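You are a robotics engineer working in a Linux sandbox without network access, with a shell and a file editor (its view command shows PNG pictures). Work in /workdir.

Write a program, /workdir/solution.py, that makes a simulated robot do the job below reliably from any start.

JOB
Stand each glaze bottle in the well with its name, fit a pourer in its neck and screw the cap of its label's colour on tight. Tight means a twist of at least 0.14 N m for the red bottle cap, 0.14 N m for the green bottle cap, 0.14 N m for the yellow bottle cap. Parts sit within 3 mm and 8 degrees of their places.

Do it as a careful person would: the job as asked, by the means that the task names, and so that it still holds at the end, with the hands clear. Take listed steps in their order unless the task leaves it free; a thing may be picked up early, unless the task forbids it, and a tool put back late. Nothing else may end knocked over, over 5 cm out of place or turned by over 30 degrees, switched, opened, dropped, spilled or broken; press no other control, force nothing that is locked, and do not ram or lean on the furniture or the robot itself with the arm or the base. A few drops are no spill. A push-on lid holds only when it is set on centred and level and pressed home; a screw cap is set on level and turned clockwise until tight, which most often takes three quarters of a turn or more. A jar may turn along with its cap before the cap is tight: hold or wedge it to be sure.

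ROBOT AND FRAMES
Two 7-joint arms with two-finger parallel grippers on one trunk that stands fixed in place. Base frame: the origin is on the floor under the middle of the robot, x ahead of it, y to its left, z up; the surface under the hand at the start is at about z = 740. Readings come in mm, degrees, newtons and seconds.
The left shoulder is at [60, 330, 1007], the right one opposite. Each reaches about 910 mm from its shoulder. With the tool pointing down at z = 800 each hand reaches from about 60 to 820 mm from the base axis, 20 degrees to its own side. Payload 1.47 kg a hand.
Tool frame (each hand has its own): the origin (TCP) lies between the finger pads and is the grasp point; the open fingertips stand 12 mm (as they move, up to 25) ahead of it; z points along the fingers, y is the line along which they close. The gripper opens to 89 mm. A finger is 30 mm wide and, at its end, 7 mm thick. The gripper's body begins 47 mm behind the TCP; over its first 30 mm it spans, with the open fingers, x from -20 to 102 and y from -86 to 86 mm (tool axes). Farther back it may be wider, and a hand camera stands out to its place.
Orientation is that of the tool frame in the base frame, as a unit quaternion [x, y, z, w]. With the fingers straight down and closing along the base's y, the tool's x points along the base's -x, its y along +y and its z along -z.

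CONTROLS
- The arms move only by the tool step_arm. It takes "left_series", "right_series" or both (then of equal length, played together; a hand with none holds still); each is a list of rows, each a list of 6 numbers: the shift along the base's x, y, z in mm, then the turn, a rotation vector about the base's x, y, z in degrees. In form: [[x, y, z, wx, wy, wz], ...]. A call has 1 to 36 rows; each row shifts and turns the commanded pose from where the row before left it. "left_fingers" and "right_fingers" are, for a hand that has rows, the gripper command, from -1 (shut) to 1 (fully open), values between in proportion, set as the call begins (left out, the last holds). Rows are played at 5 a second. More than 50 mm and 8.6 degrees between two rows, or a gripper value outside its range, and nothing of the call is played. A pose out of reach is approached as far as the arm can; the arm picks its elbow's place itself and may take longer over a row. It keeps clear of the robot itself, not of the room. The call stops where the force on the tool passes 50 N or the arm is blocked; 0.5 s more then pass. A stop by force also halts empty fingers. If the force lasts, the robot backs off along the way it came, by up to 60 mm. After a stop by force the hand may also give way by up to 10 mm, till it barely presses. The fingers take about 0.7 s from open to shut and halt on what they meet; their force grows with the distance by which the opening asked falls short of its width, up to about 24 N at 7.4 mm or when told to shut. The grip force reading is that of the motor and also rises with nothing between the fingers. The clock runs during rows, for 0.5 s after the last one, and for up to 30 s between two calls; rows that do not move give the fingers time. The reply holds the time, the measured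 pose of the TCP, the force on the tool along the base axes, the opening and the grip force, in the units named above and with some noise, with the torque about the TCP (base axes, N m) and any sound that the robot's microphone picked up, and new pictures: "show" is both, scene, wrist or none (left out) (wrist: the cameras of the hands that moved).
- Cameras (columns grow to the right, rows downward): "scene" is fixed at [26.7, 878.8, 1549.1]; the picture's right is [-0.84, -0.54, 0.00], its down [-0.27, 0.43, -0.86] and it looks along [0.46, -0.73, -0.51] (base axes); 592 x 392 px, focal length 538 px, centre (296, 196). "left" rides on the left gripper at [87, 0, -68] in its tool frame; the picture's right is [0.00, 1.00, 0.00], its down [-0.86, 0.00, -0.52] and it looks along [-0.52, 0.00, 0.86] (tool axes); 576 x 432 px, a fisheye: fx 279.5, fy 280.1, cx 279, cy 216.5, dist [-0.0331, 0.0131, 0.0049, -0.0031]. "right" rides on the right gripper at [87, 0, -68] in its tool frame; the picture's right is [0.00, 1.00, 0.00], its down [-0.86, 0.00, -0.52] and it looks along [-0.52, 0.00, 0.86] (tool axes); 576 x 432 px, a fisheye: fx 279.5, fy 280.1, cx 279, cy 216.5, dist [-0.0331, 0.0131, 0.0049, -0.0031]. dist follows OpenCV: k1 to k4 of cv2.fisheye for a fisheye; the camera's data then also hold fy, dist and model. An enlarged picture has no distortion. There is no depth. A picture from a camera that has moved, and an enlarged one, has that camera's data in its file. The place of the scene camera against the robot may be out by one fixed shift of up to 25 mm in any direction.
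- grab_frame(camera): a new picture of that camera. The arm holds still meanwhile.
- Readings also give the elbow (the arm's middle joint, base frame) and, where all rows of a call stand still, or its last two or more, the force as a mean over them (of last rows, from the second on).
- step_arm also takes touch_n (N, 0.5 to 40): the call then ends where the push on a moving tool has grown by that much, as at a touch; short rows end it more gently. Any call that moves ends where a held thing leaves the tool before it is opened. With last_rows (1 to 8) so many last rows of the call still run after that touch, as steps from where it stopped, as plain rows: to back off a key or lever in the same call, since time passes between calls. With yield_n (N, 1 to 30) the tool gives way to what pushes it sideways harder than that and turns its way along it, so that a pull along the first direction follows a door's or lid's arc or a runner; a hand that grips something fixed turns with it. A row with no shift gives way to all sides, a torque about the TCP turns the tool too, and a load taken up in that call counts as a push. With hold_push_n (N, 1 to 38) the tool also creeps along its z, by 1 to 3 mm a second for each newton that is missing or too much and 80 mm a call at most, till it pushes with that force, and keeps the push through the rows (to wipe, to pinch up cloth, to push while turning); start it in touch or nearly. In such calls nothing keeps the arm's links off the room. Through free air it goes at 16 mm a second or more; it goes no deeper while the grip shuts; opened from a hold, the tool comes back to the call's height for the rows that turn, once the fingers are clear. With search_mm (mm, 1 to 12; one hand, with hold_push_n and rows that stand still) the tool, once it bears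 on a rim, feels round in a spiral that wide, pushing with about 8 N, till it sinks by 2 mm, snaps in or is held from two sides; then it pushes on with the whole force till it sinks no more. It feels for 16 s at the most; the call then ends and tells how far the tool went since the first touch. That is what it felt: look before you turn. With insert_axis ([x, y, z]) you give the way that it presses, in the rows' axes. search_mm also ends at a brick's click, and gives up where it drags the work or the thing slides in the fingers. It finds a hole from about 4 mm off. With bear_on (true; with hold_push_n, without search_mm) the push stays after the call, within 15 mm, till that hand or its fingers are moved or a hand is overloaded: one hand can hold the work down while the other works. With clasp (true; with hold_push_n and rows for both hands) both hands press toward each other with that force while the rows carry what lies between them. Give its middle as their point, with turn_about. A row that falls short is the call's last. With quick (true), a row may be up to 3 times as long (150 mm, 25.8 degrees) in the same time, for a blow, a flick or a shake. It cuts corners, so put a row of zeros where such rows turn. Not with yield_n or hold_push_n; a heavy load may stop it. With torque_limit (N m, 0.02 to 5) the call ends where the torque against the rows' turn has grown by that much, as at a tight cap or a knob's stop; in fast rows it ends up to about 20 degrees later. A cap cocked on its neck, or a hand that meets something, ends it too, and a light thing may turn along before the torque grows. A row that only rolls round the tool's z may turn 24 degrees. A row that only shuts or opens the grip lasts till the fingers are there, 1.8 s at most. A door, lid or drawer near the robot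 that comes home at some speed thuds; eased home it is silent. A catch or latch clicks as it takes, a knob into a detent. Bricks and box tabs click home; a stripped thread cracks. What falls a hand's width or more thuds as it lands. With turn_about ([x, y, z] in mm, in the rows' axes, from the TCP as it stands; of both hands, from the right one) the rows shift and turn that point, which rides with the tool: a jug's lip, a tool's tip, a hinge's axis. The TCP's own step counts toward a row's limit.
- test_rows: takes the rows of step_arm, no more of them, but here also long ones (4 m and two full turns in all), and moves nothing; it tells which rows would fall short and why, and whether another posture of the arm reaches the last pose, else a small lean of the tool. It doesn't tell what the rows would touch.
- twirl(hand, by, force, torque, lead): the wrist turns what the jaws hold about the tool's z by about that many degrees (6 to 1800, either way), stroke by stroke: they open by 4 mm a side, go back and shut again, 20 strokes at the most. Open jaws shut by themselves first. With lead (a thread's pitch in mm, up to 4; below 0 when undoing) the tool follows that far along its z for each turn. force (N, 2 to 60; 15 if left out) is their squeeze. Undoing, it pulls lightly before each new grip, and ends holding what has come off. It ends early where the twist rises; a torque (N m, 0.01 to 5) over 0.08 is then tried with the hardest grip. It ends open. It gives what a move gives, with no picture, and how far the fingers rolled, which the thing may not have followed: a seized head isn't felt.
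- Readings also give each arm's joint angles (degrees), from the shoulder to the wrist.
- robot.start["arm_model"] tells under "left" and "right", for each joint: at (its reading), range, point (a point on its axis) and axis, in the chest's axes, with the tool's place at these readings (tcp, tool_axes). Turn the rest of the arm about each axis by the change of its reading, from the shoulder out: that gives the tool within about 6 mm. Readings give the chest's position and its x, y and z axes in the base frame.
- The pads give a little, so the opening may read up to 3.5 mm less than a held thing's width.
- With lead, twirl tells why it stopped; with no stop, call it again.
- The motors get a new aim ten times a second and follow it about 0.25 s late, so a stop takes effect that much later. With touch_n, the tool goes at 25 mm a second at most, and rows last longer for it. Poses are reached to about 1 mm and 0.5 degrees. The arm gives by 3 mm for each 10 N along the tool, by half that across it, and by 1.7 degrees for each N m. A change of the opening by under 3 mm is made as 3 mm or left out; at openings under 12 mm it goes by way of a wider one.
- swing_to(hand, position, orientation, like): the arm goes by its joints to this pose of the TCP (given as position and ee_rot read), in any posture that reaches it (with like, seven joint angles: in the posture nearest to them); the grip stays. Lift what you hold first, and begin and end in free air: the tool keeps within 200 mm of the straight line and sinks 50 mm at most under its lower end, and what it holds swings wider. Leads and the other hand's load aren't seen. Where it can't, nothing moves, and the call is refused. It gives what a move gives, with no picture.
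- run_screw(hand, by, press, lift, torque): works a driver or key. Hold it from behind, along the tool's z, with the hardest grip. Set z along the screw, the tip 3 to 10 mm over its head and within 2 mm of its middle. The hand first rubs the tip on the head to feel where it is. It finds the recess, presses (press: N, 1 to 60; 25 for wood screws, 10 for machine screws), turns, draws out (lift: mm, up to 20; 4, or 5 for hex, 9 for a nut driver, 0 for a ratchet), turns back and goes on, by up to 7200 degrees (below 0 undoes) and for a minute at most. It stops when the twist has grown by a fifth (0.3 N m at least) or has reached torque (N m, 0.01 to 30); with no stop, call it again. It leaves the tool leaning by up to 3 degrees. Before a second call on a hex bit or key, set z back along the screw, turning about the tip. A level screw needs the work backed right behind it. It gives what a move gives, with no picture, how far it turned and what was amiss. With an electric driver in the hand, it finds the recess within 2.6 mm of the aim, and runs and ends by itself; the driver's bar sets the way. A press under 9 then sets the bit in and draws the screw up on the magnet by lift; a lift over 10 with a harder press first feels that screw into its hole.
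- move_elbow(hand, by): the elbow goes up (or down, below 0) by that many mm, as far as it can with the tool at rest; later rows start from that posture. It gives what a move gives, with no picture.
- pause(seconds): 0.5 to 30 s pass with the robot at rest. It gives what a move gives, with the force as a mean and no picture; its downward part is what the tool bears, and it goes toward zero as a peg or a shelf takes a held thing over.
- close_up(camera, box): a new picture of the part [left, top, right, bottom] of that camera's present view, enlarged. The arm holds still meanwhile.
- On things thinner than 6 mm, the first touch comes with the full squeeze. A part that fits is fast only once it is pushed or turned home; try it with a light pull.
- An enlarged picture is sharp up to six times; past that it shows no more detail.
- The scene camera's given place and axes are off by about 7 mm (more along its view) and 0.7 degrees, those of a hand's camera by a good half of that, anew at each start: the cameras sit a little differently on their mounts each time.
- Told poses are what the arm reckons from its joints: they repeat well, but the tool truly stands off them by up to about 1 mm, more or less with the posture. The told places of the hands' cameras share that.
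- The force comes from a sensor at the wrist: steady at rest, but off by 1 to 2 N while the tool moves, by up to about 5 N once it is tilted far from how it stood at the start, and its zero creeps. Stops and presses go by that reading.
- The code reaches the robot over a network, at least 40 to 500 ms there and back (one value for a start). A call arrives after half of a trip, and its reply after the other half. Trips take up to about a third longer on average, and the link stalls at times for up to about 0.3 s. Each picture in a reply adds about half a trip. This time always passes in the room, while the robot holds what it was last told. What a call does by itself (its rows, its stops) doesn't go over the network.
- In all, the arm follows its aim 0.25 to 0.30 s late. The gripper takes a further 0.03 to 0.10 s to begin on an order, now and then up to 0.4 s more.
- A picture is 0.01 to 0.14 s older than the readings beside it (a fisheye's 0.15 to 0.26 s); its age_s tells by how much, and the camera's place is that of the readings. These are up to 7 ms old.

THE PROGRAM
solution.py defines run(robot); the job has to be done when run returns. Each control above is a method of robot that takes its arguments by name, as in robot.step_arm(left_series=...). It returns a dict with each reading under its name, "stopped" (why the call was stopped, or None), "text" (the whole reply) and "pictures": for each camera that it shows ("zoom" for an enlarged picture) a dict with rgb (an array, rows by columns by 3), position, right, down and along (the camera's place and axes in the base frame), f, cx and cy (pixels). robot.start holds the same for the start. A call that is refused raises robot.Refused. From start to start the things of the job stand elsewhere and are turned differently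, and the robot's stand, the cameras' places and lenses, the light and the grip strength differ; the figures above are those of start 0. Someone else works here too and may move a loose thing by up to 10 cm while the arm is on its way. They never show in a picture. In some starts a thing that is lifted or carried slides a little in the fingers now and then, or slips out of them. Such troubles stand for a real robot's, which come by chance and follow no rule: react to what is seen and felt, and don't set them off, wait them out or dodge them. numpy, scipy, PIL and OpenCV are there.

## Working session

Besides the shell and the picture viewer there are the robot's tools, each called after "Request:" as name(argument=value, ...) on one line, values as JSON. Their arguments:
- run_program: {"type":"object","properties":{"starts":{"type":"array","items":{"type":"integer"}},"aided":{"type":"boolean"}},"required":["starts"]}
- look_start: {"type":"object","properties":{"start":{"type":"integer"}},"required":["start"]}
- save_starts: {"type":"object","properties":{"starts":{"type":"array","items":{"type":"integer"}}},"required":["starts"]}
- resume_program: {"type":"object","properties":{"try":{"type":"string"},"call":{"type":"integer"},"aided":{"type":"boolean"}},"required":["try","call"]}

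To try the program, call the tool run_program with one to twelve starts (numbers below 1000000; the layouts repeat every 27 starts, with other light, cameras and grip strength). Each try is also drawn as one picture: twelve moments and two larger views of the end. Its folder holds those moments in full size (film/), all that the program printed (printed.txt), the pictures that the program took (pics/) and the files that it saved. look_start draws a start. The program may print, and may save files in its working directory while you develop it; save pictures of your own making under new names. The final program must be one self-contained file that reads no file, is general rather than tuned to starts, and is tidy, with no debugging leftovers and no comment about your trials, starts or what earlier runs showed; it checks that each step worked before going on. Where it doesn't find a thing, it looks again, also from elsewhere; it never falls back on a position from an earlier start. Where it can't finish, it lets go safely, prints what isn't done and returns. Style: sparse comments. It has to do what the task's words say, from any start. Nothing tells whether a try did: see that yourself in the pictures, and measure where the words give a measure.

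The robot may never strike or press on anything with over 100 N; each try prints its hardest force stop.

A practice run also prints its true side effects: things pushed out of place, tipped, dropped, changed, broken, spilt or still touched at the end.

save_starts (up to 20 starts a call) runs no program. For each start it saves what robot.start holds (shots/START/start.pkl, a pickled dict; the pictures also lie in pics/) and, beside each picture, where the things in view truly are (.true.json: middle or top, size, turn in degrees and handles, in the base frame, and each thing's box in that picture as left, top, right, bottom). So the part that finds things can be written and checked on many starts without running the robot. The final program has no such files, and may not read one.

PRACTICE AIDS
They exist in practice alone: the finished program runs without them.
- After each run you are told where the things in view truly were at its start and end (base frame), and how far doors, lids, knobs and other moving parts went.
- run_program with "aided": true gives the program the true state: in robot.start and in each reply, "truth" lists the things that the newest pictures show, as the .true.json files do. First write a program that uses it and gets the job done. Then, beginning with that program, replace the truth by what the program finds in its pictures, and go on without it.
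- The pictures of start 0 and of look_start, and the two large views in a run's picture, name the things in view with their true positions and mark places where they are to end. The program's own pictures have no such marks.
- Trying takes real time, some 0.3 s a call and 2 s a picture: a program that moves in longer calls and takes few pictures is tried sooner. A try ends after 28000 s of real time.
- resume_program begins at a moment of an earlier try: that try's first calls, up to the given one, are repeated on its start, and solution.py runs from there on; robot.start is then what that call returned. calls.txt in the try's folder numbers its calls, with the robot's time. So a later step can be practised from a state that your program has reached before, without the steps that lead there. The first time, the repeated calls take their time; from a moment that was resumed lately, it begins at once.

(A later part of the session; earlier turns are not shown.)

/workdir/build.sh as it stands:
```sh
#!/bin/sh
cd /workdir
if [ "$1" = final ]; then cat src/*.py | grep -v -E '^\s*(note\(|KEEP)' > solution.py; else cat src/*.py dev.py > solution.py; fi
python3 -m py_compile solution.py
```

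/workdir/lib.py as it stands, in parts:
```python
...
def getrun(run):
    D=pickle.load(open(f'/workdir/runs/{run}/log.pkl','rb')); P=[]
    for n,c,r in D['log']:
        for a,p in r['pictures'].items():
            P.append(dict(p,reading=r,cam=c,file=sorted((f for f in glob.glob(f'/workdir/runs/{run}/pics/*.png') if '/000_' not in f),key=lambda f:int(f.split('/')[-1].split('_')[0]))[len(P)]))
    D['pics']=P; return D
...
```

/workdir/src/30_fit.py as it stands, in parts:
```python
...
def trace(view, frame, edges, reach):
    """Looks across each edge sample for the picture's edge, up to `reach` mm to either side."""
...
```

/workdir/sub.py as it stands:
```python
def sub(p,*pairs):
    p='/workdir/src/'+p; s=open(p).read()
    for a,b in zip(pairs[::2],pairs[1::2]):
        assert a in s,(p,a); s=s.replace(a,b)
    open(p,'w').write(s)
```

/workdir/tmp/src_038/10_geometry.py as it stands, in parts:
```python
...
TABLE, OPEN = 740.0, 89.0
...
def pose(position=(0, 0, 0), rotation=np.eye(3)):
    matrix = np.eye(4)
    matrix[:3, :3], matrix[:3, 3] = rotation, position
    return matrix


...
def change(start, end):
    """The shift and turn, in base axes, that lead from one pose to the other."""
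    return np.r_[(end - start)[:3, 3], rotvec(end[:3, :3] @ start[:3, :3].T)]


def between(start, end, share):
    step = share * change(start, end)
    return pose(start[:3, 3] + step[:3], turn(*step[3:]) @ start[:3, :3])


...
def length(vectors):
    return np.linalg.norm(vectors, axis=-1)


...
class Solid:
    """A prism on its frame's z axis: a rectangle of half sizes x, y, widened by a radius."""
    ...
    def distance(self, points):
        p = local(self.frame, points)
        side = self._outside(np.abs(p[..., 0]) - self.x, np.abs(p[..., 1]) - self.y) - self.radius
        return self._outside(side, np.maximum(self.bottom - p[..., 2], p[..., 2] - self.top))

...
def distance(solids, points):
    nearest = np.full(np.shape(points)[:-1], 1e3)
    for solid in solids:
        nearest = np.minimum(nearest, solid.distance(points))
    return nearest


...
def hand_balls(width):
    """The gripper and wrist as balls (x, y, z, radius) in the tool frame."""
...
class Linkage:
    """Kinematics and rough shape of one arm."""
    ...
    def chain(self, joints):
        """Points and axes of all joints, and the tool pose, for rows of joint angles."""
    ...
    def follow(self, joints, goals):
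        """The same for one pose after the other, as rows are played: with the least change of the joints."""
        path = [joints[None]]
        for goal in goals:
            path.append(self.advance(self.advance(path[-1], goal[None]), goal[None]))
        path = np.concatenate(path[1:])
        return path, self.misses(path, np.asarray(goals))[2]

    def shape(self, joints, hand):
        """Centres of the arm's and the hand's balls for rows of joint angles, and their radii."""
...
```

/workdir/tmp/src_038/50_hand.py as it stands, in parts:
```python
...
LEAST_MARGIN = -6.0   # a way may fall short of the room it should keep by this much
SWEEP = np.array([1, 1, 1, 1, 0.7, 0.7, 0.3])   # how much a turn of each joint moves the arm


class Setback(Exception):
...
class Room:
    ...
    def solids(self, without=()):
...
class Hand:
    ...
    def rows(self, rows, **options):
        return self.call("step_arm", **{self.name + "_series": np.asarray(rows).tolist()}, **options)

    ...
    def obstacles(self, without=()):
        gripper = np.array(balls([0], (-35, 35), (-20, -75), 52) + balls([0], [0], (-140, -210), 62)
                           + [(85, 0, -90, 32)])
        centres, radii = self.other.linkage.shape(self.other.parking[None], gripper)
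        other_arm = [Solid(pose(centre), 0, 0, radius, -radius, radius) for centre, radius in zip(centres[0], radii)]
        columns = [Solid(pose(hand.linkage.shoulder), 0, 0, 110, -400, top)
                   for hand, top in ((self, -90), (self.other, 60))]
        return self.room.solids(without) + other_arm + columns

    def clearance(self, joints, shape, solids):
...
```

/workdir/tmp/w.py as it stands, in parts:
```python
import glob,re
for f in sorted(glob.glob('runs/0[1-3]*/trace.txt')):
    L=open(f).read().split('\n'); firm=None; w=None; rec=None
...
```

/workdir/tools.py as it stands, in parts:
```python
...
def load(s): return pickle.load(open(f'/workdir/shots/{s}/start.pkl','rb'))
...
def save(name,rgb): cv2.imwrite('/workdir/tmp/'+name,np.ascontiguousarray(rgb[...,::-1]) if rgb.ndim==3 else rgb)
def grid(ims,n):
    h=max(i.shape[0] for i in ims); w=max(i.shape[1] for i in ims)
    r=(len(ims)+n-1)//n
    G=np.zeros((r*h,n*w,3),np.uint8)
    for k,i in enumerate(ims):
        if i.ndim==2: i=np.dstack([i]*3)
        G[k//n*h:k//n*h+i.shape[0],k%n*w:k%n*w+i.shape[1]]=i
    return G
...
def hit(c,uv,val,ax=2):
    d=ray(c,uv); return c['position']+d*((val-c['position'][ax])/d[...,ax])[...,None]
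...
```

```bash
cd /workdir && cat > tmp/d5.py <<'E'
from lib import *
import re
# all plain step_arm moves: predicted vs real end posture
rows=[]
for run in sorted(glob.glob('runs/03[1-7]_*')+glob.glob('runs/04[56]_*')):
    try: S=pickle.load(open(run+'/log.pkl','rb'))['start']
    except Exception: continue
    Ls={h[0]:Linkage(S,h) for h in('left','right')}; last={}
    for l in open(run+'/trace.txt'):
        m=re.match(r'(\d+) (\w+) ([lr]) (\{.*?\}) .* w ([\d.]+) q (\[.*?\])',l)
        if not m: continue
        q=np.array(eval(m[6]),float); h=m[3]
        if m[2]=='step_arm' and h in last and np.abs(q-last[h]).max()>25:
            L=Ls[h]; A,B=L.chain(np.array([last[h],q]))[2]
            if q[5]<15 or abs(q[2])>45:
                path,ok=L.follow(last[h],[between(A,B,s) for s in np.linspace(0,1,2+int(length(change(A,B))/12))])
                print(run[5:],m[1],h,m[5],last[h].astype(int),q.astype(int),path[-1].round().astype(int),round(path[:,5].min()),'STOP' if 'stopped' in l else '')
            rows.append(q)
        last[h]=q
print(len(rows),np.percentile(np.array(rows)[:,[2,5]],(0,.5,5,50,95,99.5,100),axis=0).T)
E
PYTHONPATH=.:$PYTHONPATH python3 tmp/d5.py
```

```text
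031_start305 244 r 12.5 [ -2  62 -12  62  10  17   3] [ 80  56 -65  69  10  89 100] [ 80  57 -66  69  11  89 100] 13 
031_start317 250 r 12.2 [  8  70 -11  46  13  25  -2] [108  45 -74 102   5  50  72] [108  45 -74 102   4  50  72] 13 
031_start319 82 r 45.9 [ 33  58  -9  41  42  57 -60] [ 56  67 -80  59  25  91  86] [ 56  67 -80  59  25  91  86] 22 
032_start14 700 r 32.8 [  63   34  -15   94   11   54 -106] [ 94  41 -48  96  34  59  64] [ 94  41 -48  96  34  59  64] 54 
033_start343 122 r 46.0 [ 48  47 -13  49  11  75 -11] [ 54  34 -49  79  16  79  97] [ 53  33 -47  79  15  79  98] 67 
034_start19 121 r 46.0 [ 47  48 -13  48  12  75 -11] [ 54  34 -49  80  16  79  97] [ 53  33 -47  80  15  79  98] 67 
034_start19 152 l 46.0 [ 31  57  -3  57 -31  34  52] [-18  60  68  86 -25  42 -50] [-18  60  67  86 -24  42 -50] 15 
034_start22 83 r 45.9 [ 33  57  -9  42  42  57 -61] [ 55  67 -80  59  25  91  86] [ 55  67 -80  59  25  91  86] 21 
035_start424 118 r 46.0 [ 48  48 -13  48  12  76 -11] [ 55  34 -49  79  16  79  97] [ 54  33 -47  79  15  79  98] 68 
035_start427 87 r 46.0 [ 32  57  -9  42  42  57 -61] [ 56  67 -80  60  25  91  86] [ 56  67 -79  60  24  91  86] 21 
036_start18 372 r 23.6 [ 44  10   5 141  28   7 142] [ 32   6  21 152  61   1 110] [ 32   6  21 152  60   1 111] 1 
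036_start18 378 r 37.6 [ 26  12  28 147  81  -3  91] [ 30  -3  20 157  52   6 119] [ 29  -3  21 157  53   6 118] -3 
036_start18 639 l 32.4 [ 67  56 -18  83 -11  -6  29] [ 68  27 -19 110 -15  -5  25] [ 68  27 -19 110 -16  -5  25] -7 
037_start14 403 r 33.2 [ 43 -13 -13 152  -5  41   4] [ 37 -23 -10 169 -13  13   9] [ 38 -23 -11 169 -14  13   9] 13 
037_start17 624 r 34.7 [ 28  15 -22 156  19 -33   4] [ 42  -1 -28 148  66 -22 -42] [ 41  -1 -27 148  64 -22 -40] -33 
037_start20 237 r 12.5 [ 15  68 -21  56 -14  12  42] [107  40 -66 104 -17  48  91] [107  40 -66 104 -16  48  91] 7 
037_start5 771 r 33.4 [ 30  -6  -7 116  49  82  70] [-35 -58  85 136   9 -10 133] [-35 -58  85 136   9 -10 133] -10 
037_start6 732 l 33.1 [  50   58    0   62  -10   30 -162] [ 30  70  58  89  40 -54 -73] [ 30  70  58  89  40 -54 -73] -54 
046_start1008 180 l 45.9 [ 29  59  -3  51 -17  58  62] [ 15  -7  12 153   9  14 -11] [ 15  -7  12 153   9  14 -11] 14 
1027 [[-80.   -62.92 -27.    -7.    20.    34.87  85.  ]
 [-54.     6.91  40.    66.   102.   122.87 129.  ]]
```

```bash
cd /workdir && cat > tmp/d6.py <<'E'
from lib import *
import re
S=pickle.load(open('runs/037_start5/log.pkl','rb'))['start']; L=Linkage(S,'right')
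p,a,T=L.chain(np.array([[-35,-58,85,137,9,-10,133.]])); print(p[0].round(),T[0].round(2))
Ll=Linkage(S,'left'); print(Ll.chain(np.array([[5,-35,0,130,0,85,0.]]))[0][0].round())
# nearest approach of elbow / wrist to the chest axis in all runs
out=[]
for run in sorted(glob.glob('runs/03[1-7]_*')+glob.glob('runs/04[56]_*')):
    try: S=pickle.load(open(run+'/log.pkl','rb'))['start']
    except Exception: continue
    for h in('left','right'):
        Q=[(int(m[1]),eval(m[4])) for l in open(run+'/trace.txt') if (m:=re.match(r'(\d+) (\w+) ([lr]) .* q (\[.*?\])',l)) and m[3]==h[0]]
        p=Linkage(S,h).chain(np.array([q for _,q in Q],float))[0]
        seg=p[:,3,None]+np.linspace(0,1,8)[:,None]*(p[:,4]-p[:,3])[:,None]
        d=length(seg[...,:2]).min(1); k=d.argmin(); out.append((round(d[k]),run[5:],Q[k],p[k,3].round().tolist(),p[k,4].round().tolist()))
for o in sorted(out)[:8]: print(o)
E
PYTHONPATH=.:$PYTHONPATH python3 tmp/d6.py; grep -h REFUSED runs/03[1-7]_*/trace.txt runs/04*/trace.txt | sed -E 's/\{.*\}//' | cut -c1-200 | sort | uniq -c
```

```text
[[  60. -330. 1007.]
 [  60. -330. 1007.]
 [-143. -187. 1162.]
 [-111. -146. 1166.]
 [ 203.  -13. 1083.]
 [ 203.  -13. 1083.]
 [ 282.   79. 1105.]] [[   0.37   -0.17    0.91  418.6 ]
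 [  -0.92   -0.23    0.33  127.96]
 [   0.16   -0.96   -0.24 1069.18]
 [   0.      0.      0.      1.  ]]
[[  60.  330. 1007.]
 [  60.  330. 1007.]
 [-108.  345. 1247.]
 [ -65.  341. 1277.]
 [ 282.  311. 1324.]
 [ 282.  311. 1324.]
 [ 358.  304. 1227.]]
(85, '036_start23', (529, [109, 40, -43, 110, -22, 64, 127]), [23.0, -112.0, 1207.0], [193.0, 123.0, 1009.0])
(89, '037_start5', (774, [-36, -59, 86, 137, 10, -11, 134]), [-111.0, -141.0, 1161.0], [205.0, -12.0, 1076.0])
(89, '037_start6', (648, [105, 44, -44, 103, -12, 73, 128]), [36.0, -98.0, 1192.0], [224.0, 140.0, 1015.0])
(94, '036_start18', (676, [104, 40, -39, 105, -16, 75, 134]), [39.0, -109.0, 1205.0], [205.0, 138.0, 1019.0])
(102, '037_start3', (643, [70, -1, 13, 111, -46, 93, 120]), [65.0, -283.0, 1301.0], [107.0, 63.0, 1256.0])
(109, '037_start14', (479, [94, 43, -30, 94, -24, 56, 114]), [70.0, -96.0, 1190.0], [225.0, 172.0, 1024.0])
(114, '031_start317', (264, [105, 46, -72, 102, 7, 48, 70]), [51.0, -102.0, 1199.0], [353.0, 60.0, 1124.0])
(114, '037_start5', (423, [97, 30, -23, 125, -54, 62, 147]), [57.0, 141.0, 1236.0], [160.0, -66.0, 972.0])
```

```bash
cd /workdir && cat > tmp/d7.py <<'E'
from lib import *
import os
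S=load(502); c=S['pictures']['scene']; c=dict(c,position=np.array(c['position']))
print('pole base',hit(c,(563,362),740),'arm base',hit(c,(531,231),740))
def pr(c,P):
    q=(np.array(P)-c['position'])@np.array([c['right'],c['down'],c['along']]).T
    return q[:2]/q[2]*c['f']+(c['cx'],c['cy'])
L=[]
for n in sorted(int(d) for d in os.listdir('shots')):
    c=load(n)['pictures']['scene']; L.append((pr(c,(0,0,1050))[0],n))
L.sort(); print(L[:4])
save('a.png',grid([load(n)['pictures']['scene']['rgb'] for _,n in L[:4]],2))
E
PYTHONPATH=.:$PYTHONPATH python3 tmp/d7.py
```

```text
pole base [-86.19  -8.52 740.  ] arm base [  65.24 -328.47  740.  ]
[(np.float64(-96.0694333663821), 1049), (np.float64(-85.95117617880032), 1051), (np.float64(-27.19969474239008), 1093), (np.float64(-26.139438060537486), 1089)]
```

View /workdir/tmp/a.png

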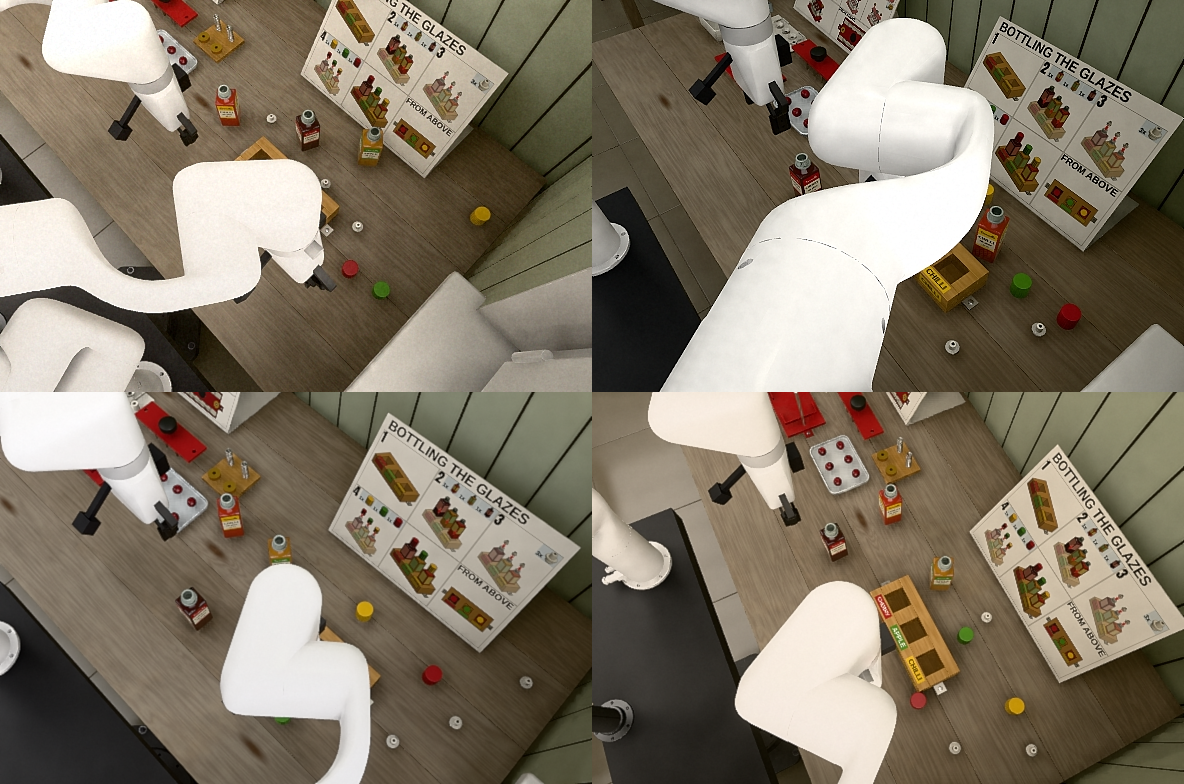

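```bash
cd /workdir && cat > tmp/d8.py <<'E'
from lib import *
import re
post=Solid(pose((-90,0,TABLE)),0,0,0,0,900); out=[]
for run in sorted(glob.glob('runs/03[1-7]_*')+glob.glob('runs/04[56]_*')):
    try: S=pickle.load(open(run+'/log.pkl','rb'))['start']
    except Exception: continue
    for h in('left','right'):
        Q=[(int(m[1]),eval(m[4])) for l in open(run+'/trace.txt') if (m:=re.match(r'(\d+) (\w+) ([lr]) .* q (\[.*?\])',l)) and m[3]==h[0]]
        c,r=Linkage(S,h).shape(np.array([q for _,q in Q],float),hand_balls(40))
        d=(post.distance(c)-r).min(1); k=d.argmin(); out.append((round(d[k]),run[5:],h,Q[k]))
for o in sorted(out)[:8]: print(o)
E
PYTHONPATH=.:$PYTHONPATH python3 tmp/d8.py
```

```text
(13, '037_start5', 'right', (774, [-36, -59, 86, 137, 10, -11, 134]))
(81, '036_start23', 'right', (528, [110, 39, -44, 110, -22, 65, 127]))
(91, '037_start6', 'right', (648, [105, 44, -44, 103, -12, 73, 128]))
(97, '036_start18', 'right', (676, [104, 40, -39, 105, -16, 75, 134]))
(107, '031_start317', 'right', (250, [108, 45, -74, 102, 5, 50, 72]))
(118, '037_start20', 'right', (237, [107, 40, -66, 104, -17, 48, 91]))
(126, '037_start14', 'right', (479, [94, 43, -30, 94, -24, 56, 114]))
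(126, '037_start3', 'right', (643, [70, -1, 13, 111, -46, 93, 120]))
```

```bash
cd /workdir && cat > tmp/p.py <<'E'
from sub import sub
sub('50_hand.py','''        return self.room.solids(without) + other_arm + columns
''','''        return [*self.room.solids(without), *other_arm, *columns, POST]
''','''SWEEP = np.array([1, 1, 1, 1, 0.7, 0.7, 0.3])   # how much a turn of each joint moves the arm
''','''SWEEP = np.array([1, 1, 1, 1, 0.7, 0.7, 0.3])   # how much a turn of each joint moves the arm
POST = Solid(pose((-90, 0, TABLE)), 0, 0, 30, 0, 900)   # the robot's own, between its arms
''')
E
PYTHONPATH=.:$PYTHONPATH python3 tmp/p.py && grep -n POST src/*.py && time python3 mock.py "[0,1]"
```

```text
src/50_hand.py:7:POST = Solid(pose((-90, 0, TABLE)), 0, 0, 30, 0, 900)   # the robot's own, between its arms
src/50_hand.py:185:        return [*self.room.solids(without), *other_arm, *columns, POST]
17 0  27 0 36 [('way', 63, 1)] False
Still running in the background as job /tmp/bash_jobs.1000/dc82702a65f7 (pid 14165).
```

```bash
cd /workdir && cat /tmp/bash_jobs.1000/dc82702a65f7/stdout /tmp/bash_jobs.1000/dc82702a65f7/stderr; ./build.sh final && awk 'length>120{print FNR": "length}' solution.py; grep -n -E "note\(|KEEP|REC\b|truth|open\(|pickle" solution.py; md5sum solution.py; rm -rf tmp/src_final; cp -r src tmp/src_final; grep -n "#" solution.py | grep -v -- "-----" | cut -c1-150
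```

```text
src/50_hand.py:7:POST = Solid(pose((-90, 0, TABLE)), 0, 0, 30, 0, 900)   # the robot's own, between its arms
src/50_hand.py:185:        return [*self.room.solids(without), *other_arm, *columns, POST]
17 0  27 0 36 [('way', 63, 1)] False
54 runs, seconds [24. 31.]

real	11m9.972s
user	21m10.721s
sys	0m0.494s
95a60e8a16ff41f03ea62568ce8b3a3c  solution.py
11:# Lengths in mm, angles in degrees; a pose is a 4 x 4 matrix in the base frame.
173:        self.swivel = -15.0 if name == "right" else 0.0   # leans the elbow away from the wall
243:# An edge's cue: the mix of red, green and blue that is higher on its inner side.
322:# An outline is an array of edge samples: point, direction along, direction outward, cue.
500:# A part's frame is at the middle of its foot, with z toward its top.
552:    edges[edges[:, 0, 2] > 34.3, 3] = ANY   # glare may take the colour from the top
562:    width: float    # where the fingers take it,
563:    hold: float     # how high over its foot that is,
564:    depth: float    # how far behind the fingertips,
565:    floor: float    # how low a fingertip may come,
566:    run_in: float   # and from how far they close in
567:    entry: float    # how far it sinks from the rim of its place to its seat
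568:    leans: tuple    # in which it can lie when it has fallen,
569:    mark: float     # and how far from its foot is what then catches the eye
656:            # How far from the pad's lower side the part is held; the slightest tilt serves close to a wall.
733:LEAST_MARGIN = -6.0   # a way may fall short of the room it should keep by this much
734:SWEEP = np.array([1, 1, 1, 1, 0.7, 0.7, 0.3])   # how much a turn of each joint moves the arm
735:POST = Solid(pose((-90, 0, TABLE)), 0, 0, 30, 0, 900)   # the robot's own, between its arms
785:            # Wall, pier, sill, window and its handle: x from, x to, how far out of the wall, z from, z to.
864:        # The camera's axes are told to more places than the tool's quaternion.
960:            yield from scattered[(tools[:, 2, 2] < -0.6) & (tools[:, 0, 3] > 200)]   # fingers down, in front
1176:            self.glimpses[colour] += 1   # the next view may show which end is the open one
1316:                straight_wrist = np.maximum(35 - joints[:, 5], 0)   # it makes the elbow swing out
1413:        # The fingers centre and square the part; what is off in their own plane stays.
1473:            self.room.parts.append(part)   # it may have dropped into its place
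1547:POURER_SEAT, CAP_REST, CAP_SEAT = 119.0, 122.5, 113.5   # heights of their feet over the bottle's
1548:TWIST = 0.25   # N m, well over what counts as tight
```

Request:
run_program(starts=[27000,27001,27002,27003,27004,27005,27006,27007,27008,27009,27010,27011])

```text
start 27000: the program ran to its end; ended at 1171 s after 847 calls; force stops 0; side effects: none; picture: runs/047_start27000/film.png
truly, at the start (base frame, mm): cherry glaze bottle middle [606.0, 185.0, 804.0], turned -16.0 degrees; white pourer middle [699.0, -72.0, 752.0], turned -61.0 degrees; apple glaze bottle middle [419.0, -77.0, 804.0], turned 162.0 degrees; white pourer middle [712.0, -209.0, 752.0], turned -163.0 degrees; chilli glaze bottle middle [712.0, -137.0, 804.0], turned -55.0 degrees; white pourer middle [525.0, -323.0, 752.0], turned 59.0 degrees; red bottle cap middle [636.0, -312.0, 757.0], turned -153.0 degrees; green bottle cap middle [785.0, -327.0, 757.0], turned 59.0 degrees; yellow bottle cap middle [624.0, -162.0, 757.0], turned 22.0 degrees; ripe cherry middle [533.0, 388.0, 754.0], turned -115.0 degrees; ripe cherry middle [587.0, 390.0, 754.0], turned 44.0 degrees; brass thumb nut middle [673.0, 352.0, 759.0], turned -90.0 degrees
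truly, at the end (base frame, mm): cherry glaze bottle middle [525.0, 15.0, 816.0], turned -90.0 degrees; white pourer middle [526.0, -65.0, 883.0], turned -75.0 degrees; apple glaze bottle middle [525.0, -65.0, 816.0], turned -179.0 degrees; white pourer middle [712.0, -209.0, 752.0], turned -163.0 degrees; chilli glaze bottle middle [697.0, -111.0, 804.0], turned -66.0 degrees; white pourer middle [525.0, -323.0, 752.0], turned 59.0 degrees; red bottle cap middle [636.0, -312.0, 757.0], turned -153.0 degrees; green bottle cap middle [785.0, -327.0, 757.0], turned 59.0 degrees; yellow bottle cap middle [624.0, -162.0, 757.0], turned 22.0 degrees; ripe cherry middle [533.0, 388.0, 754.0], turned -115.0 degrees; ripe cherry middle [533.0, 441.0, 754.0], turned 178.0 degrees; ripe cherry middle [587.0, 390.0, 754.0], turned 44.0 degrees; ripe cherry middle [534.0, 493.0, 754.0], turned 111.0 degrees; shallow cherry dish middle [560.0, 440.0, 746.0], turned -90.0 degrees; ripe cherry middle [587.0, 439.0, 754.0], turned -23.0 degrees; ripe cherry middle [585.0, 490.0, 754.0], turned -90.0 degrees
chilli: no yellow bottle is in sight
chilli: no yellow bottle is in sight
chilli: no yellow bottle is in sight
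chilli: no yellow bottle is in sight
chilli: no yellow bottle is in sight
chilli: no yellow bottle is in sight
chilli: no yellow bottle is in sight
chilli: no yellow bottle is in sight
cherry: the white pourer is not where it was
cherry: no white pourer is in sight
cherry: no white pourer is in sight
cherry: no white pourer is in sight
cherry: no white pourer is in sight
cherry: no white pourer is in sight
cherry: no white pourer is in sight
cherry: no white pourer is in sight
apple: no green cap is in sight
apple: no green cap is in sight
apple: no green cap is in sight
apple: no green cap is in sight
apple: no green cap is in sight
apple: no green cap is in sight
apple: no green cap is in sight
apple: no green cap is in sight
Not done for the cherry bottle: fit its pourer, screw its cap on.
Not done for the apple bottle: screw its cap on.
Not done for the chilli bottle: stand it in its well, fit its pourer, screw its cap on.

start 27001: the program ran to its end; ended at 956 s after 410 calls; force stops 0; side effects: none; picture: runs/047_start27001/film.png
truly, at the start (base frame, mm): cherry glaze bottle middle [400.0, 39.0, 804.0], turned -38.0 degrees; white pourer middle [469.0, -361.0, 752.0], turned 20.0 degrees; apple glaze bottle middle [664.0, 18.0, 804.0], turned 105.0 degrees; white pourer middle [698.0, -164.0, 752.0], turned -43.0 degrees; chilli glaze bottle middle [561.0, 83.0, 804.0], turned 103.0 degrees; white pourer middle [618.0, -351.0, 752.0], turned -141.0 degrees; red bottle cap middle [685.0, -385.0, 757.0], turned 109.0 degrees; green bottle cap middle [543.0, -491.0, 757.0], turned -155.0 degrees; yellow bottle cap middle [612.0, -407.0, 757.0], turned -27.0 degrees; ripe cherry middle [533.0, 288.0, 754.0], turned -115.0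 degrees
truly, at the end (base frame, mm): cherry glaze bottle middle [525.0, -85.0, 816.0], turned -90.0 degrees; white pourer middle [525.0, -245.0, 883.0], turned 36.0 degrees; apple glaze bottle middle [525.0, -165.0, 816.0], turned 0.0 degrees; white pourer middle [525.0, -164.0, 883.0], turned -42.0 degrees; chilli glaze bottle middle [525.0, -245.0, 816.0], turned 90.0 degrees; white pourer middle [525.0, -84.0, 883.0], turned -66.0 degrees; red bottle cap middle [525.0, -85.0, 883.0], turned 155.0 degrees; green bottle cap middle [525.0, -165.0, 883.0], turned 153.0 degrees; yellow bottle cap middle [525.0, -245.0, 883.0], turned 3.0 degrees; ripe cherry middle [533.0, 288.0, 754.0], turned -115.0 degrees; ripe cherry middle [533.0, 341.0, 754.0], turned 178.0 degrees; ripe cherry middle [534.0, 393.0, 754.0], turned 111.0 degrees; shallow cherry dish middle [560.0, 340.0, 746.0], turned -90.0 degrees; ripe cherry middle [587.0, 290.0, 754.0], turned 44.0 degrees; ripe cherry middle [587.0, 339.0, 754.0], turned -23.0 degrees; ripe cherry middle [586.0, 390.0, 754.0], turned -90.0 degrees

start 27002: the program ran to its end; ended at 826 s after 428 calls; force stops 0; side effects: none; picture: runs/047_start27002/film.png
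truly, at the start (base frame, mm): cherry glaze bottle middle [779.0, 61.0, 804.0], turned -122.0 degrees; white pourer middle [795.0, -503.0, 752.0], turned 20.0 degrees; apple glaze bottle middle [621.0, 26.0, 804.0], turned -85.0 degrees; white pourer middle [748.0, -481.0, 752.0], turned -135.0 degrees; chilli glaze bottle middle [631.0, 117.0, 804.0], turned 63.0 degrees; white pourer middle [726.0, -167.0, 752.0], turned 150.0 degrees; red bottle cap middle [614.0, -368.0, 757.0], turned 106.0 degrees; green bottle cap middle [694.0, -355.0, 757.0], turned 89.0 degrees; yellow bottle cap middle [652.0, -95.0, 757.0], turned 88.0 degrees; ripe cherry middle [583.0, 288.0, 754.0], turned -115.0 degrees; ripe cherry middle [583.0, 341.0, 754.0], turned 178.0 degrees; ripe cherry middle [637.0, 290.0, 754.0], turned 44.0 degrees; shallow cherry dish middle [610.0, 340.0, 746.0], turned -90.0 degrees; ripe cherry middle [637.0, 339.0, 754.0], turned -23.0 degrees; ripe cherry middle [584.0, 393.0, 754.0], turned 111.0 degrees; brass thumb nut middle [723.0, 252.0, 759.0], turned -90.0 degrees
truly, at the end (base frame, mm): cherry glaze bottle middle [575.0, -85.0, 816.0], turned -179.0 degrees; white pourer middle [576.0, -245.0, 883.0], turned 98.0 degrees; apple glaze bottle middle [575.0, -165.0, 816.0], turned 2.0 degrees; white pourer middle [575.0, -85.0, 883.0], turned -11.0 degrees; chilli glaze bottle middle [575.0, -244.0, 816.0], turned 1.0 degrees; white pourer middle [575.0, -165.0, 883.0], turned 149.0 degrees; red bottle cap middle [575.0, -85.0, 883.0], turned 138.0 degrees; green bottle cap middle [575.0, -165.0, 883.0], turned 121.0 degrees; yellow bottle cap middle [575.0, -244.0, 883.0], turned 90.0 degrees; ripe cherry middle [583.0, 288.0,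 754.0], turned -115.0 degrees; ripe cherry middle [583.0, 341.0, 754.0], turned 178.0 degrees; ripe cherry middle [584.0, 393.0, 754.0], turned 111.0 degrees; shallow cherry dish middle [610.0, 340.0, 746.0], turned -90.0 degrees; ripe cherry middle [637.0, 290.0, 754.0], turned 44.0 degrees; ripe cherry middle [637.0, 339.0, 754.0], turned -23.0 degrees; ripe cherry middle [636.0, 390.0, 754.0], turned -90.0 degrees
chilli: the white pourer is not where it was

start 27003: the program ran to its end; ended at 792 s after 414 calls; force stops 0; side effects: none; picture: runs/047_start27003/film.png
truly, at the start (base frame, mm): cherry glaze bottle middle [358.0, 9.0, 804.0], turned -39.0 degrees; white pourer middle [401.0, -107.0, 752.0], turned 88.0 degrees; apple glaze bottle middle [688.0, 41.0, 804.0], turned -49.0 degrees; white pourer middle [646.0, -268.0, 752.0], turned -54.0 degrees; chilli glaze bottle middle [550.0, 114.0, 804.0], turned 50.0 degrees; white pourer middle [617.0, -341.0, 752.0], turned 113.0 degrees; red bottle cap middle [715.0, -114.0, 757.0], turned -174.0 degrees; green bottle cap middle [692.0, -423.0, 757.0], turned -54.0 degrees; yellow bottle cap middle [647.0, -149.0, 757.0], turned -144.0 degrees; ripe cherry middle [533.0, 338.0, 754.0], turned -115.0 degrees; ripe cherry middle [587.0, 340.0, 754.0], turned 44.0 degrees; ripe cherry middle [533.0, 391.0, 754.0], turned 178.0 degrees
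truly, at the end (base frame, mm): cherry glaze bottle middle [525.0, -35.0, 816.0], turned -89.0 degrees; white pourer middle [525.0, -114.0, 883.0], turned 87.0 degrees; apple glaze bottle middle [525.0, -115.0, 816.0], turned -88.0 degrees; white pourer middle [525.0, -195.0, 883.0], turned -38.0 degrees; chilli glaze bottle middle [525.0, -195.0, 816.0], turned 1.0 degrees; white pourer middle [525.0, -35.0, 883.0], turned 160.0 degrees; red bottle cap middle [525.0, -35.0, 883.0], turned -154.0 degrees; green bottle cap middle [525.0, -115.0, 883.0], turned -52.0 degrees; yellow bottle cap middle [525.0, -195.0, 883.0], turned -144.0 degrees; ripe cherry middle [533.0, 338.0, 754.0], turned -115.0 degrees; ripe cherry middle [533.0, 391.0, 754.0], turned 178.0 degrees; ripe cherry middle [534.0, 443.0, 754.0], turned 111.0 degrees; ripe cherry middle [587.0, 340.0, 754.0], turned 44.0 degrees; shallow cherry dish middle [560.0, 390.0, 746.0], turned -90.0 degrees; ripe cherry middle [587.0, 389.0, 754.0], turned -23.0 degrees; ripe cherry middle [585.0, 440.0, 754.0], turned -90.0 degrees
cherry: the red cap is not where it was

start 27004: the program ran to its end; ended at 846 s after 418 calls; force stops 0; side effects: none; picture: runs/047_start27004/film.png
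truly, at the start (base frame, mm): cherry glaze bottle middle [740.0, 162.0, 804.0], turned 137.0 degrees; white pourer middle [782.0, -242.0, 752.0], turned 13.0 degrees; apple glaze bottle middle [719.0, 33.0, 804.0], turned -128.0 degrees; white pourer middle [421.0, -155.0, 752.0], turned 74.0 degrees; chilli glaze bottle middle [711.0, -77.0, 804.0], turned -114.0 degrees; red bottle cap middle [719.0, -182.0, 757.0], turned 57.0 degrees; green bottle cap middle [844.0, -394.0, 757.0], turned 34.0 degrees; yellow bottle cap middle [492.0, -304.0, 757.0], turned 56.0 degrees; ripe cherry middle [583.0, 388.0, 754.0], turned -115.0 degrees; ripe cherry middle [637.0, 390.0, 754.0], turned 44.0 degrees; ripe cherry middle [583.0, 441.0, 754.0], turned 178.0 degrees; shallow cherry dish middle [610.0, 440.0, 746.0], turned -90.0 degrees; brass thumb nut middle [723.0, 352.0, 759.0], turned -90.0 degrees; ripe cherry middle [637.0, 439.0, 754.0], turned -23.0 degrees
truly, at the end (base frame, mm): cherry glaze bottle middle [575.0, 16.0, 816.0], turned 90.0 degrees; white pourer middle [576.0, 16.0, 883.0], turned 46.0 degrees; apple glaze bottle middle [575.0, -65.0, 816.0], turned -178.0 degrees; white pourer middle [575.0, -65.0, 883.0], turned 97.0 degrees; chilli glaze bottle middle [575.0, -144.0, 816.0], turned -90.0 degrees; red bottle cap middle [575.0, 16.0, 883.0], turned 81.0 degrees; green bottle cap middle [575.0, -65.0, 883.0], turned -11.0 degrees; yellow bottle cap middle [575.0, -144.0, 883.0], turned 57.0 degrees; ripe cherry middle [583.0, 388.0, 754.0], turned -115.0 degrees; ripe cherry middle [583.0, 441.0, 754.0], turned 178.0 degrees; ripe cherry middle [637.0, 390.0, 754.0], turned 44.0 degrees; ripe cherry middle [584.0, 493.0, 754.0],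 turned 111.0 degrees; shallow cherry dish middle [610.0, 440.0, 746.0], turned -90.0 degrees; ripe cherry middle [637.0, 439.0, 754.0], turned -23.0 degrees
cherry: the red cap is not where it was

start 27005: the program ran to its end; ended at 806 s after 417 calls; force stops 0; side effects: none; picture: runs/047_start27005/film.png
truly, at the start (base frame, mm): cherry glaze bottle middle [608.0, 86.0, 804.0], turned 70.0 degrees; white pourer middle [422.0, -220.0, 752.0], turned -78.0 degrees; apple glaze bottle middle [495.0, -13.0, 804.0], turned -36.0 degrees; white pourer middle [688.0, -87.0, 752.0], turned -136.0 degrees; chilli glaze bottle middle [600.0, 215.0, 804.0], turned 150.0 degrees; white pourer middle [612.0, -370.0, 752.0], turned -30.0 degrees; red bottle cap middle [452.0, -360.0, 757.0], turned 78.0 degrees; green bottle cap middle [388.0, -146.0, 757.0], turned 146.0 degrees; yellow bottle cap middle [475.0, -150.0, 757.0], turned -1.0 degrees; ripe cherry middle [583.0, 338.0, 754.0], turned -115.0 degrees
truly, at the end (base frame, mm): cherry glaze bottle middle [575.0, -35.0, 816.0], turned 1.0 degrees; white pourer middle [575.0, -194.0, 883.0], turned -77.0 degrees; apple glaze bottle middle [575.0, -115.0, 816.0], turned -89.0 degrees; white pourer middle [575.0, -115.0, 883.0], turned -135.0 degrees; chilli glaze bottle middle [575.0, -195.0, 816.0], turned 0.0 degrees; white pourer middle [575.0, -35.0, 883.0], turned 17.0 degrees; red bottle cap middle [575.0, -35.0, 883.0], turned 109.0 degrees; green bottle cap middle [575.0, -115.0, 883.0], turned 161.0 degrees; yellow bottle cap middle [575.0, -195.0, 883.0], turned -122.0 degrees; ripe cherry middle [583.0, 338.0, 754.0], turned -115.0 degrees; ripe cherry middle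 [583.0, 391.0, 754.0], turned 178.0 degrees; ripe cherry middle [584.0, 443.0, 754.0], turned 111.0 degrees; shallow cherry dish middle [610.0, 390.0, 746.0], turned -90.0 degrees; ripe cherry middle [637.0, 340.0, 754.0], turned 44.0 degrees; ripe cherry middle [637.0, 389.0, 754.0], turned -23.0 degrees; ripe cherry middle [635.0, 440.0, 754.0], turned -90.0 degrees

start 27006: the program ran to its end; ended at 790 s after 407 calls; force stops 0; side effects: none; picture: runs/047_start27006/film.png
truly, at the start (base frame, mm): cherry glaze bottle middle [631.0, 251.0, 804.0], turned 119.0 degrees; white pourer middle [707.0, -281.0, 752.0], turned 99.0 degrees; apple glaze bottle middle [690.0, 163.0, 804.0], turned -65.0 degrees; white pourer middle [482.0, -89.0, 752.0], turned -115.0 degrees; chilli glaze bottle middle [505.0, 97.0, 804.0], turned -66.0 degrees; white pourer middle [656.0, -392.0, 752.0], turned -145.0 degrees; red bottle cap middle [751.0, -185.0, 757.0], turned 142.0 degrees; green bottle cap middle [713.0, -106.0, 757.0], turned 175.0 degrees; yellow bottle cap middle [681.0, -41.0, 757.0], turned 87.0 degrees; ripe cherry middle [583.0, 388.0, 754.0], turned -115.0 degrees; ripe cherry middle [583.0, 441.0, 754.0], turned 178.0 degrees; ripe cherry middle [637.0, 390.0, 754.0], turned 44.0 degrees; shallow cherry dish middle [610.0, 440.0, 746.0], turned -90.0 degrees; ripe cherry middle [637.0, 439.0, 754.0], turned -23.0 degrees; ripe cherry middle [584.0, 493.0, 754.0], turned 111.0 degrees; brass thumb nut middle [723.0, 352.0, 759.0], turned -90.0 degrees
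truly, at the end (base frame, mm): cherry glaze bottle middle [575.0, 15.0, 816.0], turned 1.0 degrees; white pourer middle [575.0, -65.0, 883.0], turned 129.0 degrees; apple glaze bottle middle [576.0, -65.0, 816.0], turned -179.0 degrees; white pourer middle [575.0, -145.0, 883.0], turned 128.0 degrees; chilli glaze bottle middle [575.0, -144.0, 816.0], turned -89.0 degrees; white pourer middle [575.0, 15.0, 883.0], turned -82.0 degrees; red bottle cap middle [575.0, 15.0, 883.0], turned 172.0 degrees; green bottle cap middle [576.0, -65.0, 883.0], turned -169.0 degrees; yellow bottle cap middle [575.0, -144.0, 883.0], turned 91.0 degrees; ripe cherry middle [583.0, 388.0, 754.0], turned -115.0 degrees; ripe cherry middle [583.0, 441.0, 754.0], turned 178.0 degrees; ripe cherry middle [637.0, 390.0, 754.0], turned 44.0 degrees; ripe cherry middle [584.0, 493.0, 754.0], turned 111.0 degrees; shallow cherry dish middle [610.0, 440.0, 746.0], turned -90.0 degrees; ripe cherry middle [637.0, 439.0, 754.0], turned -23.0 degrees

start 27007: the program ran to its end; ended at 860 s after 423 calls; force stops 0; side effects: none; picture: runs/047_start27007/film.png
truly, at the start (base frame, mm): cherry glaze bottle middle [575.0, 153.0, 804.0], turned 5.0 degrees; white pourer middle [718.0, -156.0, 752.0], turned 107.0 degrees; apple glaze bottle middle [690.0, 78.0, 804.0], turned 141.0 degrees; white pourer middle [455.0, -169.0, 752.0], turned -142.0 degrees; chilli glaze bottle middle [786.0, 30.0, 804.0], turned 164.0 degrees; white pourer middle [784.0, -247.0, 752.0], turned -152.0 degrees; red bottle cap middle [660.0, -277.0, 757.0], turned -179.0 degrees; green bottle cap middle [572.0, -342.0, 757.0], turned -108.0 degrees; yellow bottle cap middle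 [703.0, -83.0, 757.0], turned -40.0 degrees; ripe cherry middle [583.0, 388.0, 754.0], turned -115.0 degrees; ripe cherry middle [637.0, 389.0, 754.0], turned 44.0 degrees; ripe cherry middle [583.0, 440.0, 754.0], turned 178.0 degrees; shallow cherry dish middle [610.0, 440.0, 746.0], turned -90.0 degrees; brass thumb nut middle [723.0, 352.0, 759.0], turned -90.0 degrees; ripe cherry middle [637.0, 439.0, 754.0], turned -23.0 degrees; ripe cherry middle [584.0, 493.0, 754.0], turned 111.0 degrees
truly, at the end (base frame, mm): cherry glaze bottle middle [575.0, 15.0, 816.0], turned -88.0 degrees; white pourer middle [575.0, -66.0, 883.0], turned 132.0 degrees; apple glaze bottle middle [575.0, -65.0, 816.0], turned 90.0 degrees; white pourer middle [576.0, -145.0, 883.0], turned -171.0 degrees; chilli glaze bottle middle [576.0, -146.0, 816.0], turned -179.0 degrees; white pourer middle [575.0, 15.0, 883.0], turned -119.0 degrees; red bottle cap middle [575.0, 15.0, 883.0], turned -137.0 degrees; green bottle cap middle [575.0, -65.0, 883.0], turned -153.0 degrees; yellow bottle cap middle [576.0, -146.0, 883.0], turned -39.0 degrees; ripe cherry middle [583.0, 388.0, 754.0], turned -115.0 degrees; ripe cherry middle [583.0, 440.0, 754.0], turned 178.0 degrees; ripe cherry middle [637.0, 389.0, 754.0], turned 44.0 degrees; ripe cherry middle [584.0, 493.0, 754.0], turned 111.0 degrees; shallow cherry dish middle [610.0, 440.0, 746.0], turned -90.0 degrees; ripe cherry middle [637.0, 439.0, 754.0], turned -23.0 degrees

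start 27008: the program ran to its end; ended at 854 s after 413 calls; force stops 0; side effects: none; picture: runs/047_start27008/film.png
truly, at the start (base frame, mm): cherry glaze bottle middle [652.0, 32.0, 804.0], turned -153.0 degrees; white pourer middle [881.0, -469.0, 752.0], turned 84.0 degrees; apple glaze bottle middle [772.0, 26.0, 804.0], turned -22.0 degrees; white pourer middle [544.0, -407.0, 752.0], turned 156.0 degrees; chilli glaze bottle middle [452.0, -170.0, 804.0], turned 75.0 degrees; white pourer middle [676.0, -175.0, 752.0], turned -142.0 degrees; red bottle cap middle [718.0, -242.0, 757.0], turned 7.0 degrees; green bottle cap middle [669.0, -119.0, 757.0], turned 174.0 degrees; yellow bottle cap middle [646.0, -472.0, 757.0], turned 134.0 degrees; ripe cherry middle [583.0, 288.0, 754.0], turned -115.0 degrees; ripe cherry middle [637.0, 289.0, 754.0], turned 44.0 degrees; ripe cherry middle [583.0, 340.0, 754.0], turned 178.0 degrees; brass thumb nut middle [723.0, 252.0, 759.0], turned -90.0 degrees; shallow cherry dish middle [610.0, 340.0, 746.0], turned -90.0 degrees; ripe cherry middle [637.0, 339.0, 754.0], turned -23.0 degrees; coil spring middle [775.0, 252.0, 777.0], turned -90.0 degrees
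truly, at the end (base frame, mm): cherry glaze bottle middle [575.0, -86.0, 816.0], turned 180.0 degrees; white pourer middle [575.0, -86.0, 883.0], turned 40.0 degrees; apple glaze bottle middle [574.0, -165.0, 816.0], turned -89.0 degrees; white pourer middle [575.0, -165.0, 883.0], turned -172.0 degrees; chilli glaze bottle middle [575.0, -245.0, 816.0], turned 92.0 degrees; red bottle cap middle [575.0, -86.0, 883.0], turned 23.0 degrees; green bottle cap middle [574.0, -165.0, 883.0], turned 176.0 degrees; yellow bottle cap middle [575.0, -245.0, 883.0], turned 121.0 degrees; ripe cherry middle [583.0, 288.0, 754.0], turned -115.0 degrees; ripe cherry middle [583.0, 340.0, 754.0], turned 178.0 degrees; ripe cherry middle [584.0, 393.0, 754.0], turned 111.0 degrees; shallow cherry dish middle [610.0, 340.0, 746.0], turned -90.0 degrees; ripe cherry middle [637.0, 289.0, 754.0], turned 44.0 degrees; ripe cherry middle [637.0, 339.0, 754.0], turned -23.0 degrees; ripe cherry middle [636.0, 390.0, 754.0], turned -90.0 degrees

start 27009: the program ran to its end; ended at 865 s after 421 calls; force stops 0; side effects: none; picture: runs/047_start27009/film.png
truly, at the start (base frame, mm): cherry glaze bottle middle [501.0, 160.0, 804.0], turned -178.0 degrees; white pourer middle [688.0, -451.0, 752.0], turned 78.0 degrees; apple glaze bottle middle [694.0, -24.0, 804.0], turned -117.0 degrees; white pourer middle [750.0, -155.0, 752.0], turned -71.0 degrees; chilli glaze bottle middle [667.0, 192.0, 804.0], turned -95.0 degrees; white pourer middle [543.0, -376.0, 752.0], turned -61.0 degrees; red bottle cap middle [516.0, -255.0, 757.0], turned 154.0 degrees; green bottle cap middle [681.0, -173.0, 757.0], turned 17.0 degrees; yellow bottle cap middle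 [701.0, -357.0, 757.0], turned -178.0 degrees; ripe cherry middle [583.0, 338.0, 754.0], turned -115.0 degrees; ripe cherry middle [637.0, 340.0, 754.0], turned 44.0 degrees; ripe cherry middle [583.0, 391.0, 754.0], turned 178.0 degrees; brass thumb nut middle [723.0, 302.0, 759.0], turned -90.0 degrees; shallow cherry dish middle [610.0, 390.0, 746.0], turned -90.0 degrees
truly, at the end (base frame, mm): cherry glaze bottle middle [575.0, -35.0, 816.0], turned 90.0 degrees; white pourer middle [575.0, -35.0, 883.0], turned 93.0 degrees; apple glaze bottle middle [575.0, -115.0, 816.0], turned -178.0 degrees; chilli glaze bottle middle [575.0, -195.0, 816.0], turned -90.0 degrees; white pourer middle [575.0, -115.0, 883.0], turned -76.0 degrees; red bottle cap middle [575.0, -35.0, 883.0], turned -71.0 degrees; green bottle cap middle [575.0, -115.0, 883.0], turned 19.0 degrees; yellow bottle cap middle [575.0, -195.0, 883.0], turned -148.0 degrees; ripe cherry middle [583.0, 338.0, 754.0], turned -115.0 degrees; ripe cherry middle [583.0, 391.0, 754.0], turned 178.0 degrees; ripe cherry middle [584.0, 443.0, 754.0], turned 111.0 degrees; shallow cherry dish middle [610.0, 390.0, 746.0], turned -90.0 degrees; ripe cherry middle [637.0, 340.0, 754.0], turned 44.0 degrees; ripe cherry middle [637.0, 389.0, 754.0], turned -23.0 degrees; ripe cherry middle [635.0, 440.0, 754.0], turned -90.0 degrees

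start 27010: the program ran to its end; ended at 875 s after 439 calls; force stops 0; side effects: none; picture: runs/047_start27010/film.png
truly, at the start (base frame, mm): cherry glaze bottle middle [582.0, 192.0, 804.0], turned -154.0 degrees; white pourer middle [473.0, -125.0, 752.0], turned 71.0 degrees; apple glaze bottle middle [478.0, 166.0, 804.0], turned -23.0 degrees; white pourer middle [673.0, -20.0, 752.0], turned 27.0 degrees; chilli glaze bottle middle [718.0, 41.0, 804.0], turned -101.0 degrees; white pourer middle [699.0, -240.0, 752.0], turned -139.0 degrees; red bottle cap middle [725.0, -297.0, 757.0], turned -147.0 degrees; green bottle cap middle [743.0, -427.0, 757.0], turned -38.0 degrees; yellow bottle cap middle [810.0, -391.0, 757.0], turned 98.0 degrees; ripe cherry middle [583.0, 388.0, 754.0], turned -115.0 degrees; ripe cherry middle [637.0, 390.0, 754.0], turned 44.0 degrees
truly, at the end (base frame, mm): cherry glaze bottle middle [575.0, 15.0, 816.0], turned 91.0 degrees; white pourer middle [575.0, -145.0, 883.0], turned 30.0 degrees; apple glaze bottle middle [575.0, -65.0, 816.0], turned -88.0 degrees; white pourer middle [575.0, -64.0, 883.0], turned 28.0 degrees; chilli glaze bottle middle [575.0, -144.0, 816.0], turned -89.0 degrees; white pourer middle [575.0, 15.0, 883.0], turned -108.0 degrees; red bottle cap middle [575.0, 15.0, 883.0], turned -75.0 degrees; green bottle cap middle [575.0, -65.0, 883.0], turned -69.0 degrees; yellow bottle cap middle [575.0, -144.0, 883.0], turned -1.0 degrees; ripe cherry middle [583.0, 388.0, 754.0], turned -115.0 degrees; ripe cherry middle [583.0, 441.0, 754.0], turned 178.0 degrees; ripe cherry middle [637.0, 390.0, 754.0], turned 44.0 degrees; ripe cherry middle [584.0, 493.0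, 754.0], turned 111.0 degrees; shallow cherry dish middle [610.0, 440.0, 746.0], turned -90.0 degrees; ripe cherry middle [637.0, 439.0, 754.0], turned -23.0 degrees
apple: the green cap is not where it was

start 27011: the program ran to its end; ended at 789 s after 399 calls; force stops 0; side effects: none; picture: runs/047_start27011/film.png
truly, at the start (base frame, mm): cherry glaze bottle middle [693.0, -258.0, 804.0], turned 102.0 degrees; white pourer middle [615.0, -187.0, 752.0], turned 142.0 degrees; apple glaze bottle middle [549.0, 53.0, 804.0], turned -101.0 degrees; white pourer middle [730.0, -583.0, 752.0], turned 159.0 degrees; chilli glaze bottle middle [612.0, -65.0, 804.0], turned 4.0 degrees; white pourer middle [664.0, -404.0, 752.0], turned -179.0 degrees; red bottle cap middle [409.0, -314.0, 757.0], turned 34.0 degrees; green bottle cap middle [563.0, -466.0, 757.0], turned -143.0 degrees; yellow bottle cap middle [498.0, -474.0, 757.0], turned 44.0 degrees; ripe cherry middle [533.0, 238.0, 754.0], turned -115.0 degrees; ripe cherry middle [587.0, 240.0, 754.0], turned 44.0 degrees; ripe cherry middle [533.0, 291.0, 754.0], turned 178.0 degrees; brass thumb nut middle [673.0, 202.0, 759.0], turned -90.0 degrees; shallow cherry dish middle [560.0, 290.0, 746.0], turned -90.0 degrees; ripe cherry middle [587.0, 289.0, 754.0], turned -23.0 degrees; coil spring middle [725.0, 202.0, 777.0], turned -90.0 degrees
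truly, at the end (base frame, mm): cherry glaze bottle middle [525.0, -135.0, 816.0], turned -178.0 degrees; white pourer middle [525.0, -295.0, 883.0], turned 123.0 degrees; apple glaze bottle middle [526.0, -215.0, 816.0], turned 1.0 degrees; white pourer middle [526.0, -135.0, 883.0], turned 116.0 degrees; chilli glaze bottle middle [526.0, -295.0, 816.0], turned 0.0 degrees; white pourer middle [526.0, -215.0, 883.0], turned -149.0 degrees; red bottle cap middle [525.0, -135.0, 883.0], turned 81.0 degrees; green bottle cap middle [526.0, -215.0, 883.0], turned -113.0 degrees; yellow bottle cap middle [526.0, -295.0, 883.0], turned 74.0 degrees; ripe cherry middle [533.0, 291.0, 754.0], turned 178.0 degrees; ripe cherry middle [534.0, 343.0, 754.0], turned 111.0 degrees; ripe cherry middle [533.0, 238.0, 754.0], turned -115.0 degrees; shallow cherry dish middle [560.0, 290.0, 746.0], turned -90.0 degrees; ripe cherry middle [587.0, 289.0, 754.0], turned -23.0 degrees; ripe cherry middle [586.0, 340.0, 754.0], turned -90.0 degrees; ripe cherry middle [587.0, 240.0, 754.0], turned 44.0 degrees
```

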